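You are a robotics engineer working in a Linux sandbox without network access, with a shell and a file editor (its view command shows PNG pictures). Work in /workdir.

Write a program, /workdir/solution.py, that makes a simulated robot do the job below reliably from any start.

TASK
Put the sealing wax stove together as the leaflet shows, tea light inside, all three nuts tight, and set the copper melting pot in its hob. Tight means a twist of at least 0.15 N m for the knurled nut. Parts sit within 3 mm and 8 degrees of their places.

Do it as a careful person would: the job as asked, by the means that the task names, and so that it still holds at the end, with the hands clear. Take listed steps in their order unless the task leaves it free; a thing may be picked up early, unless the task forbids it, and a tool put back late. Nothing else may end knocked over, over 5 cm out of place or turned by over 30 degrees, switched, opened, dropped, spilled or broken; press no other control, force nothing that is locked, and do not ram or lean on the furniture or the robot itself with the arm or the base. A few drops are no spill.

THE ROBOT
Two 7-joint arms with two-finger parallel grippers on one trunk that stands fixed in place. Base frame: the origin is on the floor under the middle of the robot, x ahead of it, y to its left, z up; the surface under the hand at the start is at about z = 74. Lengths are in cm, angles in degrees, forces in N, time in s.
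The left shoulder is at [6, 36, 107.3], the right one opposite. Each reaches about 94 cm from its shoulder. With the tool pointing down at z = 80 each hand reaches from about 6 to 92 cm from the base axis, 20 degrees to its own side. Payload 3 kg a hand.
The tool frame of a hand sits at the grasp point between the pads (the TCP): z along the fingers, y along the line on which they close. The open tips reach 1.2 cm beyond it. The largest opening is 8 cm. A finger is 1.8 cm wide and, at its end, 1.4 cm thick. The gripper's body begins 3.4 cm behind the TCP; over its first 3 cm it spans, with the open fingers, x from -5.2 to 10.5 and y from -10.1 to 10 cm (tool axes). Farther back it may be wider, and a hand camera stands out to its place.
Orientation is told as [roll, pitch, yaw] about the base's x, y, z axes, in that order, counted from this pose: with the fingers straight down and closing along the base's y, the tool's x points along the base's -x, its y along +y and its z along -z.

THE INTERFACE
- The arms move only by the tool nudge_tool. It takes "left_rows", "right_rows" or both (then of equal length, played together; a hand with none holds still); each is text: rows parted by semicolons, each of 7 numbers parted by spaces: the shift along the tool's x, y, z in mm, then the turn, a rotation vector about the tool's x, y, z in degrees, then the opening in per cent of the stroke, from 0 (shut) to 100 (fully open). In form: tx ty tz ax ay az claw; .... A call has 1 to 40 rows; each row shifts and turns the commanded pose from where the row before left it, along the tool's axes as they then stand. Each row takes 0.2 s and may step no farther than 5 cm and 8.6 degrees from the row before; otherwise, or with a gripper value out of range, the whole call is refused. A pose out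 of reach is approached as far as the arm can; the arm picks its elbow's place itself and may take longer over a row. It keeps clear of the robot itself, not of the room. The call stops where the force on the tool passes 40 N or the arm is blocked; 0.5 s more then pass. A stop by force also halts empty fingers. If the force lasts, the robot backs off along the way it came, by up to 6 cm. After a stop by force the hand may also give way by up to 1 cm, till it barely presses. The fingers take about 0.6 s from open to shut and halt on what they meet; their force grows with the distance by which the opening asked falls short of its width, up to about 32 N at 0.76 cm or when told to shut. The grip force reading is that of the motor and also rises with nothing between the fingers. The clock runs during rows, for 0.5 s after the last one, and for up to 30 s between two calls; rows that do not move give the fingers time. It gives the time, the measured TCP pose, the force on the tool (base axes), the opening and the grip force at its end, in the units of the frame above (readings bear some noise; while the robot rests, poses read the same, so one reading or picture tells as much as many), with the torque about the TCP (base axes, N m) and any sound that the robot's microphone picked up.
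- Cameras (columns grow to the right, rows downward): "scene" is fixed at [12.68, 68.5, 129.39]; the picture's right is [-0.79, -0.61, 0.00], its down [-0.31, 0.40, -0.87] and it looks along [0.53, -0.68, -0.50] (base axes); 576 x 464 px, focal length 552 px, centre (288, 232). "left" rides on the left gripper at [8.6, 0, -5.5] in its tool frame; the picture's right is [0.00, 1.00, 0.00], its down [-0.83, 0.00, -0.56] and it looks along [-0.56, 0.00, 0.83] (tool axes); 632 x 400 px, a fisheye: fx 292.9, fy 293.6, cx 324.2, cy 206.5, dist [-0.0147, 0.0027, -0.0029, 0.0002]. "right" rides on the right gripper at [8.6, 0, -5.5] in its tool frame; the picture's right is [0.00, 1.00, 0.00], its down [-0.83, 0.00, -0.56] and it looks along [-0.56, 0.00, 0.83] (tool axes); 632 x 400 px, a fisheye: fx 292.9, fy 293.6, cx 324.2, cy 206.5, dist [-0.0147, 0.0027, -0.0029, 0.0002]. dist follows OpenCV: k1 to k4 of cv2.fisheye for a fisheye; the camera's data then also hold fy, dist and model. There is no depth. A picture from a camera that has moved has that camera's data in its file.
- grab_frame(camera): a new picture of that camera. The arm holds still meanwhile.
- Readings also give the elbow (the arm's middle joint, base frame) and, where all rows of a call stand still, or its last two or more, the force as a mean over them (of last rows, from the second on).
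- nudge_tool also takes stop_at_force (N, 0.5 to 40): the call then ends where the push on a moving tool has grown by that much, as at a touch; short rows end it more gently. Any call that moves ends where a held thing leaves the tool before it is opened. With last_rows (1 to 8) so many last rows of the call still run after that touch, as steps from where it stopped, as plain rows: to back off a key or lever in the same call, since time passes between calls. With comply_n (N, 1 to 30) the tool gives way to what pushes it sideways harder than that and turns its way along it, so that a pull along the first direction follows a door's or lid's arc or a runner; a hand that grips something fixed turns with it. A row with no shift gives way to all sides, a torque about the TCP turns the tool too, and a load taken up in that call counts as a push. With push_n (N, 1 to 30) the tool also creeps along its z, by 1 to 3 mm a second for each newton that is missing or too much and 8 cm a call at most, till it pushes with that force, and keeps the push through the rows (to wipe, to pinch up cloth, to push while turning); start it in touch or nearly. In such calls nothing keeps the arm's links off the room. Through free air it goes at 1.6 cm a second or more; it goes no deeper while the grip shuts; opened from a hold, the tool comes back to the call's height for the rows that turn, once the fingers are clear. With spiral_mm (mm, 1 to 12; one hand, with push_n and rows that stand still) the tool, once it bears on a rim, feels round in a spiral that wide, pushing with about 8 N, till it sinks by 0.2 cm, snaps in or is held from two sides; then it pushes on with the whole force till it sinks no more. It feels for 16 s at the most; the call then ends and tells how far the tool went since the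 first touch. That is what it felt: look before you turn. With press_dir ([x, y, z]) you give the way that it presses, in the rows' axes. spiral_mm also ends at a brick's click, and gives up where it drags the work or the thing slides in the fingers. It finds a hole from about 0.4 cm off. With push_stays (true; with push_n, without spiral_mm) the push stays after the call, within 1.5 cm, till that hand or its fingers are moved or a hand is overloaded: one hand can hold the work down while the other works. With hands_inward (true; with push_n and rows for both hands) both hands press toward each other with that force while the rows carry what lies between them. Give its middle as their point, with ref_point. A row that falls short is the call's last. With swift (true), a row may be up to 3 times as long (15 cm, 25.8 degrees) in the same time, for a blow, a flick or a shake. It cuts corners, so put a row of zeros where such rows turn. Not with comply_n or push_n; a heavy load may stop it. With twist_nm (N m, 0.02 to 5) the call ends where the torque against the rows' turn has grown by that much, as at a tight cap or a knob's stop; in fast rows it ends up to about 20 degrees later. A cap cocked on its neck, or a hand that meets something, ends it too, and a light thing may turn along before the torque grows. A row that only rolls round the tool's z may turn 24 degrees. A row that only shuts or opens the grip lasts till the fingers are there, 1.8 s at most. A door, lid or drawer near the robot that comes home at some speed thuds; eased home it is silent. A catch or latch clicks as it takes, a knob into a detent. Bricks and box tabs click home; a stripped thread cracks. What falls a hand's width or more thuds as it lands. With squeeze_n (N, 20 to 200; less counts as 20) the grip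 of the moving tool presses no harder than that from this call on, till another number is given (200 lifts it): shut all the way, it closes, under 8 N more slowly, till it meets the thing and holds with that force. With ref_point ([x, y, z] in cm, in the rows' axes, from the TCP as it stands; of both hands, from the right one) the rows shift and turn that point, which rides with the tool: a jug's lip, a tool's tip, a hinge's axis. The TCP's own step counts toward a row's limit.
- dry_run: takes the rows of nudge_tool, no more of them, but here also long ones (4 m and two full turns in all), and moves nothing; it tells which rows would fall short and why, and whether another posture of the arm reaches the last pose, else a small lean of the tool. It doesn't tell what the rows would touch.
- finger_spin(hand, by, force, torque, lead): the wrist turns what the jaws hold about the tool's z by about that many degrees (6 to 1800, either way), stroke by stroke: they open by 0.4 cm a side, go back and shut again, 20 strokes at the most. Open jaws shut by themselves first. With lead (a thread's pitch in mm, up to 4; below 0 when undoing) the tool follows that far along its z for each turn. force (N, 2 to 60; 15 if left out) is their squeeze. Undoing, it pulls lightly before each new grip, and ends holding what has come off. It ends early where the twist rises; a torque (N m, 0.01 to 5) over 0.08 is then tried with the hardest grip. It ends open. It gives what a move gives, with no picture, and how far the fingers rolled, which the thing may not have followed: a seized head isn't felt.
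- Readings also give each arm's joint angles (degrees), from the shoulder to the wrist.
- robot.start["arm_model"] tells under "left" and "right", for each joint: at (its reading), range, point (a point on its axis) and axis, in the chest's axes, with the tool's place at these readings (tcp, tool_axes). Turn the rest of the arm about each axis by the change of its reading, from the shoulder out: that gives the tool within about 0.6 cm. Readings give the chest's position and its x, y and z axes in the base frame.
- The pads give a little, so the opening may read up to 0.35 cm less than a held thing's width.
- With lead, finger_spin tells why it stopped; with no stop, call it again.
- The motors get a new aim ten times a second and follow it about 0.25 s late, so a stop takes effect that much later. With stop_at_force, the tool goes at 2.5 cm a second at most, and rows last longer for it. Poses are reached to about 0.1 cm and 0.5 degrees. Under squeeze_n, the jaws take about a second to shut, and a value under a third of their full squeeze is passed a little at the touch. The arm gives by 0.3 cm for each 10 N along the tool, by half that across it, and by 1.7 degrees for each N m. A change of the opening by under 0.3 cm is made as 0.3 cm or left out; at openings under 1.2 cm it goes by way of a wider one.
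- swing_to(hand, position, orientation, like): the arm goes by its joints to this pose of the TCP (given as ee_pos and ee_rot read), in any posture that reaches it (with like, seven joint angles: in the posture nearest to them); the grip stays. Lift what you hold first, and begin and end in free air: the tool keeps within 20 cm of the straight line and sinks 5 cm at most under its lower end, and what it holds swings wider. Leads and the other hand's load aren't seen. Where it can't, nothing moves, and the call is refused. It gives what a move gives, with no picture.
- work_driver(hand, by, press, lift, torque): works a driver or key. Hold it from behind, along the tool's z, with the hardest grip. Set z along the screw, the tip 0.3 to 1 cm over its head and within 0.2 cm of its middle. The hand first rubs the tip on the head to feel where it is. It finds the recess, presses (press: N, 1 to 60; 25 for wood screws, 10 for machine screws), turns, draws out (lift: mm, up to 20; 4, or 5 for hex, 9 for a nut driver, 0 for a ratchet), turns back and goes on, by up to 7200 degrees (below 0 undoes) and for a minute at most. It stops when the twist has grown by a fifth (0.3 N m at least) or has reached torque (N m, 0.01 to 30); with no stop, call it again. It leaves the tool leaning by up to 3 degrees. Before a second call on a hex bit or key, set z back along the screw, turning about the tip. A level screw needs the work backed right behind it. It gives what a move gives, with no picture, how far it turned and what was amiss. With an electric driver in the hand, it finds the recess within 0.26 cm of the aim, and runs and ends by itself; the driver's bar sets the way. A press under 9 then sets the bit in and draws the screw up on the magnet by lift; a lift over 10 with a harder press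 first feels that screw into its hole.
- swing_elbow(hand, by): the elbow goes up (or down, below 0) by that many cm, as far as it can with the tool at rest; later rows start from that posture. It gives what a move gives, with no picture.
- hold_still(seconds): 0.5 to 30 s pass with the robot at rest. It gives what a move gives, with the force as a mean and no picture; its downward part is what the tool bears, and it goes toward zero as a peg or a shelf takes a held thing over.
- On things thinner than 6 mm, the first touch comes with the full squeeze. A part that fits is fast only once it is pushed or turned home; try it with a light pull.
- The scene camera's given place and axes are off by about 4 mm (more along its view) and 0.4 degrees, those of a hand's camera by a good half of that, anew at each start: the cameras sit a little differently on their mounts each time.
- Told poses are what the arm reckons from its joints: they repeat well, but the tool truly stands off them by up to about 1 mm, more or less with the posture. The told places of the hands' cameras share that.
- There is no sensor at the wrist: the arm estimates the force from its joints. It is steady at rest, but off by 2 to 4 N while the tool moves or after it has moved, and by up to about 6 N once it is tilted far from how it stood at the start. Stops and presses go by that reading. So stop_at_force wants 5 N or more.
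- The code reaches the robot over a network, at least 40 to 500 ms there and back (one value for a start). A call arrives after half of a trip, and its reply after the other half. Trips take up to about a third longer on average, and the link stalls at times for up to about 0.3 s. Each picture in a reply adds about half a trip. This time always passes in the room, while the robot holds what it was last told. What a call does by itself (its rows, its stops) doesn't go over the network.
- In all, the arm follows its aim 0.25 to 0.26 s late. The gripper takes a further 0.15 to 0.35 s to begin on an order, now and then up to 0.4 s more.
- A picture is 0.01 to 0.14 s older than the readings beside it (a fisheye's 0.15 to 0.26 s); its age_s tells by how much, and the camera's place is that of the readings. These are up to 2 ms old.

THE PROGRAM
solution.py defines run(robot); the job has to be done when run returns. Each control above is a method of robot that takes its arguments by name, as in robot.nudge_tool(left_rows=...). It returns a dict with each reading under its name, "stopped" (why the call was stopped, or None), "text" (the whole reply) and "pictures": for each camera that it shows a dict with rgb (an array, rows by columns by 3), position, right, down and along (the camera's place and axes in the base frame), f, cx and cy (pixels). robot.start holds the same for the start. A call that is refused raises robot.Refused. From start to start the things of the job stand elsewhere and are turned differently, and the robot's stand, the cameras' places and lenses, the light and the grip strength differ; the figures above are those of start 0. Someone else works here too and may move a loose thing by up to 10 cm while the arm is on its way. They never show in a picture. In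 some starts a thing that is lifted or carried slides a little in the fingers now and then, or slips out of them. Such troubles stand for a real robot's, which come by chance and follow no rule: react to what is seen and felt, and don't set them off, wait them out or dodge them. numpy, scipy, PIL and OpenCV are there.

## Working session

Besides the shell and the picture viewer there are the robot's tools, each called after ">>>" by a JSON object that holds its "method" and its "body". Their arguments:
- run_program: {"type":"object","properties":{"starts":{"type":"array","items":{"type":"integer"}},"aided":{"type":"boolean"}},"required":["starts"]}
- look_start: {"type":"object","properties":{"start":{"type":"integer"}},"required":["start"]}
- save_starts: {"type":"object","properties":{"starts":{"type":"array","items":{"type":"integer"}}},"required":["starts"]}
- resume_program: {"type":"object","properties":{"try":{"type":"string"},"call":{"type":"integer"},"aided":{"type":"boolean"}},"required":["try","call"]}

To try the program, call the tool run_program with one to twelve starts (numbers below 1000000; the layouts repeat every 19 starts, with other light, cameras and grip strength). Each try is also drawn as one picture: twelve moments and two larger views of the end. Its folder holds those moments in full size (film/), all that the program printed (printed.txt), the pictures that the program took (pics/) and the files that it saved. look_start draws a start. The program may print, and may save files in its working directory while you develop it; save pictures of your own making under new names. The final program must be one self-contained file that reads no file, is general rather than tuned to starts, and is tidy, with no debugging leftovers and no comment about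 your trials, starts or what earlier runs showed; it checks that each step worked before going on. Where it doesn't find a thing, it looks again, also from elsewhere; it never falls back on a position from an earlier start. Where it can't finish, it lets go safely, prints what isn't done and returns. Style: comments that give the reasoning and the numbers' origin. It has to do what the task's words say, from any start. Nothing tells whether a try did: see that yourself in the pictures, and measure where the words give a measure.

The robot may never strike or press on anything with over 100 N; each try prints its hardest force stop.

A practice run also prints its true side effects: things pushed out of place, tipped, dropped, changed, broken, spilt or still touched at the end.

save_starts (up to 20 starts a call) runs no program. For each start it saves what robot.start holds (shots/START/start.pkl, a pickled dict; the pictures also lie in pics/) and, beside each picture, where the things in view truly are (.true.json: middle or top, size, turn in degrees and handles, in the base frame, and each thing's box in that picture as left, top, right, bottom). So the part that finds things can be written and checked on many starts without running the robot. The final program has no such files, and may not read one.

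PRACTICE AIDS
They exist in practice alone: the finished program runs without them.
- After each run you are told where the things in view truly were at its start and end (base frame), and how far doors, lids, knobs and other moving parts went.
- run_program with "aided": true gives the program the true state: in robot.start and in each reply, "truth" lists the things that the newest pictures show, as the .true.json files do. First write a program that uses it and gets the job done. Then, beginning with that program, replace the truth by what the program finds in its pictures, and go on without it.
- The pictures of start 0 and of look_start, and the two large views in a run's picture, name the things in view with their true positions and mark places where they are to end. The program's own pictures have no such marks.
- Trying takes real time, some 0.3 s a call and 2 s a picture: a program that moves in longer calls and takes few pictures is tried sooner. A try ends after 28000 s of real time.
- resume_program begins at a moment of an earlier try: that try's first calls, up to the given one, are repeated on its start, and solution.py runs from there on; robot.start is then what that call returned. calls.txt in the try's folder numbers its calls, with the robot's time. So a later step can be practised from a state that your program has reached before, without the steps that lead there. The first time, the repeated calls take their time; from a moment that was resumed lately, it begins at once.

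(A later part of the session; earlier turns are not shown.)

```bash
cd /workdir && sed -n 1,330p src/e_job.py
```

```text
# ---------------------------------------------------------------- the job

# Over the base's underside: where a part's underside meets its stud or hole, and where it rests.
# A nut rests 0.6 over the plate, which is six turns of its M6 thread.
ENTRY = {"tea light": DECK, "pillar": STUD_TIP, "plate": STUD_TIP, "nut": STUD_TIP, "pot": HOB}
REST = {"tea light": RECESS, "pillar": DECK, "plate": HOB - 0.4, "nut": HOB + 0.6, "pot": HOB - 0.8}
COUNT = {"tea light": 1, "pillar": 3, "plate": 1, "nut": 3, "pot": 1}
TIGHT = 0.2                 # N m; a third over what the task asks
LEVEL = np.zeros(3)


class Job:
    def __init__(self, robot):
        self.robot, self.readings = robot, dict(robot.start)
        self.arms = [Arm(robot, side, self.readings) for side in ("left", "right")]
        self.board = self.base = self.site = None
        self.loose = []         # the parts that lie about
        self.mounted = {}       # (kind, stud) -> the part's place in the base's frame
        self.held = None        # the part in the hand, in the tool frame
        self.holder = None

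    # ------------------------------------------------------------ what is where

    def stove(self):
        """The base with all that is fixed on it, as one part."""
        drums, holes = list(DRUMS["base"]), []
        for (kind, _), (x, y, z) in self.mounted.items():
            if kind != "tea light":         # it has play in its recess
                drums += [d._replace(x=x, y=y, z0=d.z0 + z, z1=d.z1 + z) for d in DRUMS[kind]]
                holes += [h._replace(z=h.z + z) for h in HOLES["plate"][:1] if kind == "plate"]
        return Part("base", self.base.pos, self.base.axes, drums, holes)

    def seat(self, kind, stud):
        """The part as it would rest on the stove."""
        local = UP * REST[kind] + (STUDS[stud] if COUNT[kind] == 3 else 0)
        return Part(kind, self.base.point(local), self.base.axes)

    def obstacles(self, but=None):
        rack = [(*self.board.point(u, v)[:2], BOARD + 1.4, 0.8) for u in np.arange(-9.5, -2, 1.0) for v in (15.4, 20.4)]
        pegs = [(*self.board.point(u, 29.0)[:2], BOARD + 1.4, 0.5) for u in (-11.0, -5.0, 1.0)]
        parts = [p for p in self.loose if p is not but] + [self.stove()] * (but is not self.base)
        return rack + pegs + [column for part in parts for column in part.columns()]

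    def use(self, arm):
        """Takes the other arm out of the way."""
        for other in self.arms:
            if other is not arm and np.linalg.norm(other.pos - other.home) > 1:
                other.travel(other.home, LEVEL)
        return arm

    def best_arm(self, place):
        return self.use(min(self.arms, key=lambda arm: span(place, arm.shoulder)))

    def views_of(self, arm, target, ways):
        """Pictures of the target, from each (yaw, distance, angle) that the arm can reach."""
        views = []
        for yaw, distance, angle in ways:
            pose = arm.viewpoint(target, yaw, distance, angle)
            if pose is not None:
                arm.travel(*pose, height=TRAVEL if self.held else 88.0)
                views.append(arm.look())
                views[-1].cover = [self.held.carried(arm.pos, arm.axes)] if self.held else []
        if len(views) < 2:
            raise Mishap("no good view of the part is within reach")
        return views

    def overview(self):
        """Four pictures that show every place on the board at least twice."""
        left, right = self.arms
        views = []
        for arm, y in ((left, 30.0), (right, -14.0), (right, -38.0), (left, 8.0)):
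            arm.open(STROKE) if arm.claw < 100 else None
            arm.travel(np.array([58.0, y, 102.0]), LEVEL)
            views.append(arm.look())
        return views

    def survey(self):
        """Finds the board, the stove and every loose part anew."""
        views = self.overview()
        self.board = Board(views)
        self.find_stove(views)
        if not all(arm.camera.error.any() for arm in self.arms):
            self.calibrate()
            self.board = Board(views)
        for view in views:
            view.cover = [self.stove()]
        self.loose = []
        for kinds in (("plate",), ("tea light",), ("pot",), ("nut", "pillar")):
            missing = {k: COUNT[k] - sum(key[0] == k for key in self.mounted) for k in kinds}
            if not any(missing.values()):
                continue
            places = patches(views, kinds[-1], self.board.centre, 24, 50)
            places = places[self.board.near(places) & (span(places, self.base.pos) > 6)][:10]
            found = [max((recognise(views, k, p) for k in kinds), key=lambda q: q.support) for p in places]
            for part in sorted(found, key=lambda q: -q.support * q.fills(views)):
                apart = all(span(part.middle, q.middle) > 0.8 * (part.radius + q.radius) for q in self.loose)
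                if missing[part.kind] and part.support > 0.5 and apart and TABLE < part.middle[2] < BOARD + 3:
                    missing[part.kind] -= 1
                    self.loose.append(part)

    def find_stove(self, views):
        found = []
        for place in patches(views, "hob" if ("plate", 0) in self.mounted else "base", self.board.centre, 20, 40)[:3]:
            if not self.mounted:
                found.append(recognise(views, "base", place))
                continue
            stove = self.stove().placed(at_height(place, BOARD), np.eye(3))
            yaw = nearest(with_yaw(stove, views).yaw, self.base.yaw, 120)
            found.append(fit(stove.placed(stove.pos, about_z(yaw)), views, FLAT, (12, 9, 6, 4, 3, 2, 2)))
        if not found or max(part.support for part in found) < 0.4:
            raise Mishap("the stove's base is not to be seen")
        best = max(found, key=lambda part: part.support)
        self.base = Part("base", at_height(best.pos, BOARD), about_z(best.yaw))

    def calibrate(self):
        """Learns how each camera sits on its hand, from views all round the base."""
        for arm in self.arms:
            ahead = bearing(self.base.pos - arm.shoulder)
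            ways = [(ahead + turn * arm.sign, distance, angle) for turn, distance, angle in
                    ((85, 19, 25), (50, 24, 45), (0, 17, 30), (-50, 22, 45), (-95, 21, 18), (-165, 19, 25))]
            views = self.views_of(self.use(arm), self.base.pos + 3 * UP, ways)
            base = fit(self.base, views, FLAT + (0, 0, 0, 0.03, 0.03, 0), (10, 8, 6, 4, 3, 2, 2), calibrate=True)
            if base.support < 0.6:
                arm.camera.error = np.zeros(6)
                raise Mishap("the base was not where it had been seen")
            self.base = Part("base", base.pos, base.axes)

    def examine(self, arm, part):
        """Looks closely at a loose part, from two sides, and brings its pose up to date."""
        ahead = bearing(part.middle - arm.shoulder)
        turns = (-40, 40) if arm.rpy[2] < ahead else (40, -40)
        views = self.views_of(arm, part.middle, [(ahead + turn, 18, 30) for turn in turns])
        reach = part.radius + 2
        found = [recognise(views, part.kind, p) for p in patches(views, part.kind, part.middle, reach, reach)[:2]]
        found = [p for p in found if p.support > 0.6 and span(p.middle, part.middle) < 2.5]
        if not found:
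            raise Mishap(f"the {part.kind} is no longer where it was seen")
        best = max(found, key=lambda p: p.support)
        part.pos, part.axes = best.pos, best.axes

    def inspect(self, arm):
        """Looks at the stove from two sides and brings its pose up to date."""
        ahead = bearing(self.base.pos - arm.shoulder)
        turns = (-40, 40) if arm.rpy[2] < ahead else (40, -40)
        views = self.views_of(arm, self.base.pos + 5 * UP, [(ahead + turn, 19, 22) for turn in turns])
        stove = self.stove().placed(self.base.pos, about_z(self.base.yaw))
        stove = fit(stove, views, FLAT, (12, 8, 5, 3, 2, 2))
        if stove.support < 0.5:
            raise Mishap("the stove is no longer where it was seen")
        self.base = Part("base", stove.pos, stove.axes)
        return views

    def measure(self, views, part):
        """Fits a part that should be on the stove; the rest of the stove may hide some of it."""
        for view in views:
            view.cover = view.cover + [self.stove()]
        part = fit(part, views, np.array([0.5, 0.5, 0.5, 0.03, 0.03, 0.1]), (6, 4, 3, 2, 2))
        for view in views:
            view.cover = view.cover[:-1]
        return part

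    # ------------------------------------------------------------ taking and putting down

    def room(self, arm, tcp, rpy, opening, obstacles):
        """The hand's least distance from things in this pose; below 0 if it cannot be there."""
        if min(arm.slack(tcp, rpy), arm.slack(at_height(tcp, TRAVEL), rpy)) < 0.7:
            return -1.0
        points = hand_points(tcp, rpy, opening)
        over = points[:, 2] - self.board.floor(points)
        fingers = len(points) - len(HAND_SKIN)
        if over[:fingers].min() < 0.0 or over[fingers:].min() < 0.5:
            return -1.0
        return gap_to(points, obstacles)

    def choose_grasp(self, arm, part, pitches):
        """The roomiest, most upright grasp, or None."""
        grip, obstacles, grasps = GRIPS[part.kind], self.obstacles(but=part), []
        if part.kind == "pillar" and part.tilt > 45:        # either end may become the top
            ends = [part, part.placed(part.point(UP * part.height), part.axes @ np.diag([1, -1, -1]))]
        else:
            ends = [part]
        for end in ends:
            for point, rpy in grasp_poses(end, pitches):
                axes = tool_axes(rpy)
                later = np.degrees(np.arctan2(end.axes[:, 2] @ axes[:, 0], -end.axes[:, 2] @ axes[:, 2]))
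                if not (-42 if part.kind == "pillar" else -25) <= later <= (75 if part.kind == "pillar" else 33):
                    continue        # the pitch with which the part would stand upright
                tips = hand_points(point - grip.depth * axes[:, 2], rpy, grip.opening)[:-len(HAND_SKIN)]
                back = max(0.0, 0.12 - (tips[:, 2] - self.board.floor(tips)).min()) / -axes[2, 2]
                tcp = point - (grip.depth + back) * axes[:, 2]
                room = self.room(arm, tcp, rpy, grip.opening, obstacles)
                if room > 0.25 and back < 1.45 - grip.depth:
                    twist = abs(nearest(rpy[2] - bearing(tcp - arm.shoulder), 0))
                    cost = abs(later) / 16 + abs(rpy[1]) / 48 + twist / 180 + 2 * back - min(room, 1.2) * 2
                    grasps.append(Grasp(tcp, rpy, grip.opening, cost + 0.5 * (arm.slack(tcp, rpy) < 2)))
                    grasps[-1] = (grasps[-1], end)
        if not grasps:
            return None
        grasp, end = min(grasps, key=lambda pair: pair[0].cost)
        part.pos, part.axes = end.pos, end.axes
        return grasp

    def pick(self, arm, part, grasp):
        grip = GRIPS[part.kind]
        arm.claw = 100 * grasp.opening / STROKE
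        # Fast to where the tips still clear a pillar that may have been put in the way, then by feel.
        arm.travel(at_height(grasp.tcp, max(grasp.tcp[2] + 3, 82.0)), grasp.rpy, height=88.0, exact=True)
        if arm.feel(grasp.tcp, grasp.rpy, force=7) and arm.pos[2] > grasp.tcp[2] + 0.2:
            raise Mishap(f"the fingers met something on their way down to the {part.kind}")
        held = part.within(arm.pos, arm.axes)
        arm.shut(grip.squeeze)
        if abs(arm.opening - grip.width) > 0.3:
            raise Mishap(f"the fingers did not close on the {part.kind}")
        points = [held.point(about_z(third) @ grip.point) for third in (0, 120, 240)]
        held.pos[1] -= min(points, key=np.linalg.norm)[1]        # the jaws centre what they grip
        self.held, self.holder = held, arm
        if part is not self.base:
            self.loose.remove(part)
        self.first_sight = self.watch(arm)
        if self.first_sight.support < 0.4:
            raise Mishap(f"the {part.kind} is not in the fingers as it should be")
        arm.move(arm.pos + 1.0 * UP, step=0.5)

    def watch(self, arm):
        """The held part as the hand's own camera sees it, in the tool frame."""
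        view = arm.look()
        seen = fit(self.held.carried(view.tcp, view.axes), [view], np.array([0.5, 0.2, 0.5, 0.03, 0.15, 0.1]),
                   (10, 7, 5, 3, 2, 2), frame=view.axes)
        held = seen.within(view.tcp, view.axes)
        held.support = seen.support
        return held

    def follow_slide(self, arm):
        """Checks that the part is still held, and takes up any way that it has slid since."""
        if abs(arm.opening - GRIPS[self.held.kind].width) > 0.3:
            raise Mishap(f"the {self.held.kind} is no longer in the fingers")
        seen, first = self.watch(arm), self.first_sight
        turn = seen.axes @ first.axes.T
        if np.linalg.norm(seen.pos - first.pos) > 0.15 or Rotation.from_matrix(turn).magnitude() > 0.05:
            self.held = self.held.placed(self.held.pos + seen.pos - first.pos, turn @ self.held.axes)
            self.first_sight = seen
            return True
        return False

    def release(self, arm, play=0.6):
        """Opens by so much a side and draws the hand straight up."""
        arm.open(arm.opening + 2 * play)
        self.held = self.holder = None
        arm.move(arm.pos + 2.5 * UP, step=0.8)

    def stand(self, arm, spots):
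        """Stands the held part on the first of these spots that leaves the hand room."""
        obstacles = self.obstacles(but=self.base if self.held.kind == "base" else None)
        opening = GRIPS[self.held.kind].opening
        for spot in spots:
            yaws = arm.rpy[2] + np.array(sorted(range(-180, 180, 15), key=abs))
            yaw = next((y for y in yaws if self.room(arm, *tool_for(self.held, spot, y), opening, obstacles) > 0.6), None)
            if yaw is not None:
                break
        else:
            raise Mishap(f"there is no free place for the {self.held.kind}")
        arm.travel(*tool_for(self.held, spot + 2.0 * UP, yaw))
        self.follow_slide(arm)
        arm.move(*tool_for(self.held, spot + 1.0 * UP, yaw), step=1.0)
        arm.feel(*tool_for(self.held, spot - 0.3 * UP, yaw), step=0.2)
        part = self.held.carried(arm.pos, arm.axes)
        part = Part(part.kind, at_height(part.pos, BOARD), about_z(part.yaw))
        self.release(arm)
        if part.kind == "base":
            self.base = part
        else:
            self.loose.append(part)

    def free_spots(self, arm, part):
        """Places on the board where the part is easy to take again, the nearest first."""
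        spots = self.board.point(*np.mgrid[-13:10, -35:36].reshape(2, -1).astype(float))
        columns = np.array(self.obstacles(but=part))
        free = (span(spots[:, None], columns) - columns[:, 3]).min(1) > part.radius + 2.5
        free &= (self.board.inset(spots) > part.radius + 1.2) & (span(spots, arm.shoulder) < 76)
        free &= span(spots, self.site) > part.radius + 12.5
        return spots[free][np.argsort(span(spots[free], part.middle))]

    def shift(self, arm, part):
        """Moves a part that lies askew, far off or in the way to a better place."""
        grasp = self.choose_grasp(arm, part, ANY_PITCH)
        if grasp is None:
            raise Mishap(f"the {part.kind} cannot be gripped where it lies")
        spots = self.free_spots(arm, part)
        self.pick(arm, part, grasp)
        self.stand(arm, spots)

    def take(self, kind):
        """Ends with a part of this kind in a hand, gripped as the stove needs it."""
        for _ in range(3):
            parts = [p for p in self.loose if p.kind == kind]
            if not parts:
                raise Mishap(f"no {kind} is to be seen")
            part = min(parts, key=lambda p: span(p.pos, self.base.pos))
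            arm = self.best_arm(part.middle)
            self.examine(arm, part)
            grasp = self.choose_grasp(arm, part, GRIPS[kind].pitches) if part.tilt < 8 else None
            if grasp:
                self.pick(arm, part, grasp)
                return arm
            self.shift(arm, part)
        raise Mishap(f"the {kind} would not come to lie well")

    # ------------------------------------------------------------ the steps

    def choose_site(self):
        """Where to build: flat on the board, and with every stud in upright reach of both hands."""
        def fit_for_work(spots, overhang, reach):
            plate = self.board.point(-6.0, 18.0)
            near = np.max([span(spots, arm.shoulder) for arm in self.arms], 0) < reach
            return near & (self.board.inset(spots) > 6.6 - overhang) & (span(spots, plate) > 13.5)

        if self.base.tilt < 1.5 and fit_for_work(self.base.pos, 0.7, 75.0):
            return self.base.pos
        spots = self.board.point(*np.mgrid[-8:8:0.5, -30:30:0.5].reshape(2, -1))
        spots = spots[fit_for_work(spots, 0.0, 74.5)]
        if not len(spots):
            raise Mishap("there is no place to build that both hands reach")
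        cost = np.max([span(spots, arm.shoulder) for arm in self.arms], 0) / 5
        for part in self.loose:
            gap = span(spots, part.middle) - part.radius
            cost += (gap < 8.5) * (20 if part.kind == "plate" else 2) + ramp(gap, 12, 8.5)
        return spots[cost.argmin()]

    def set_base(self):
```

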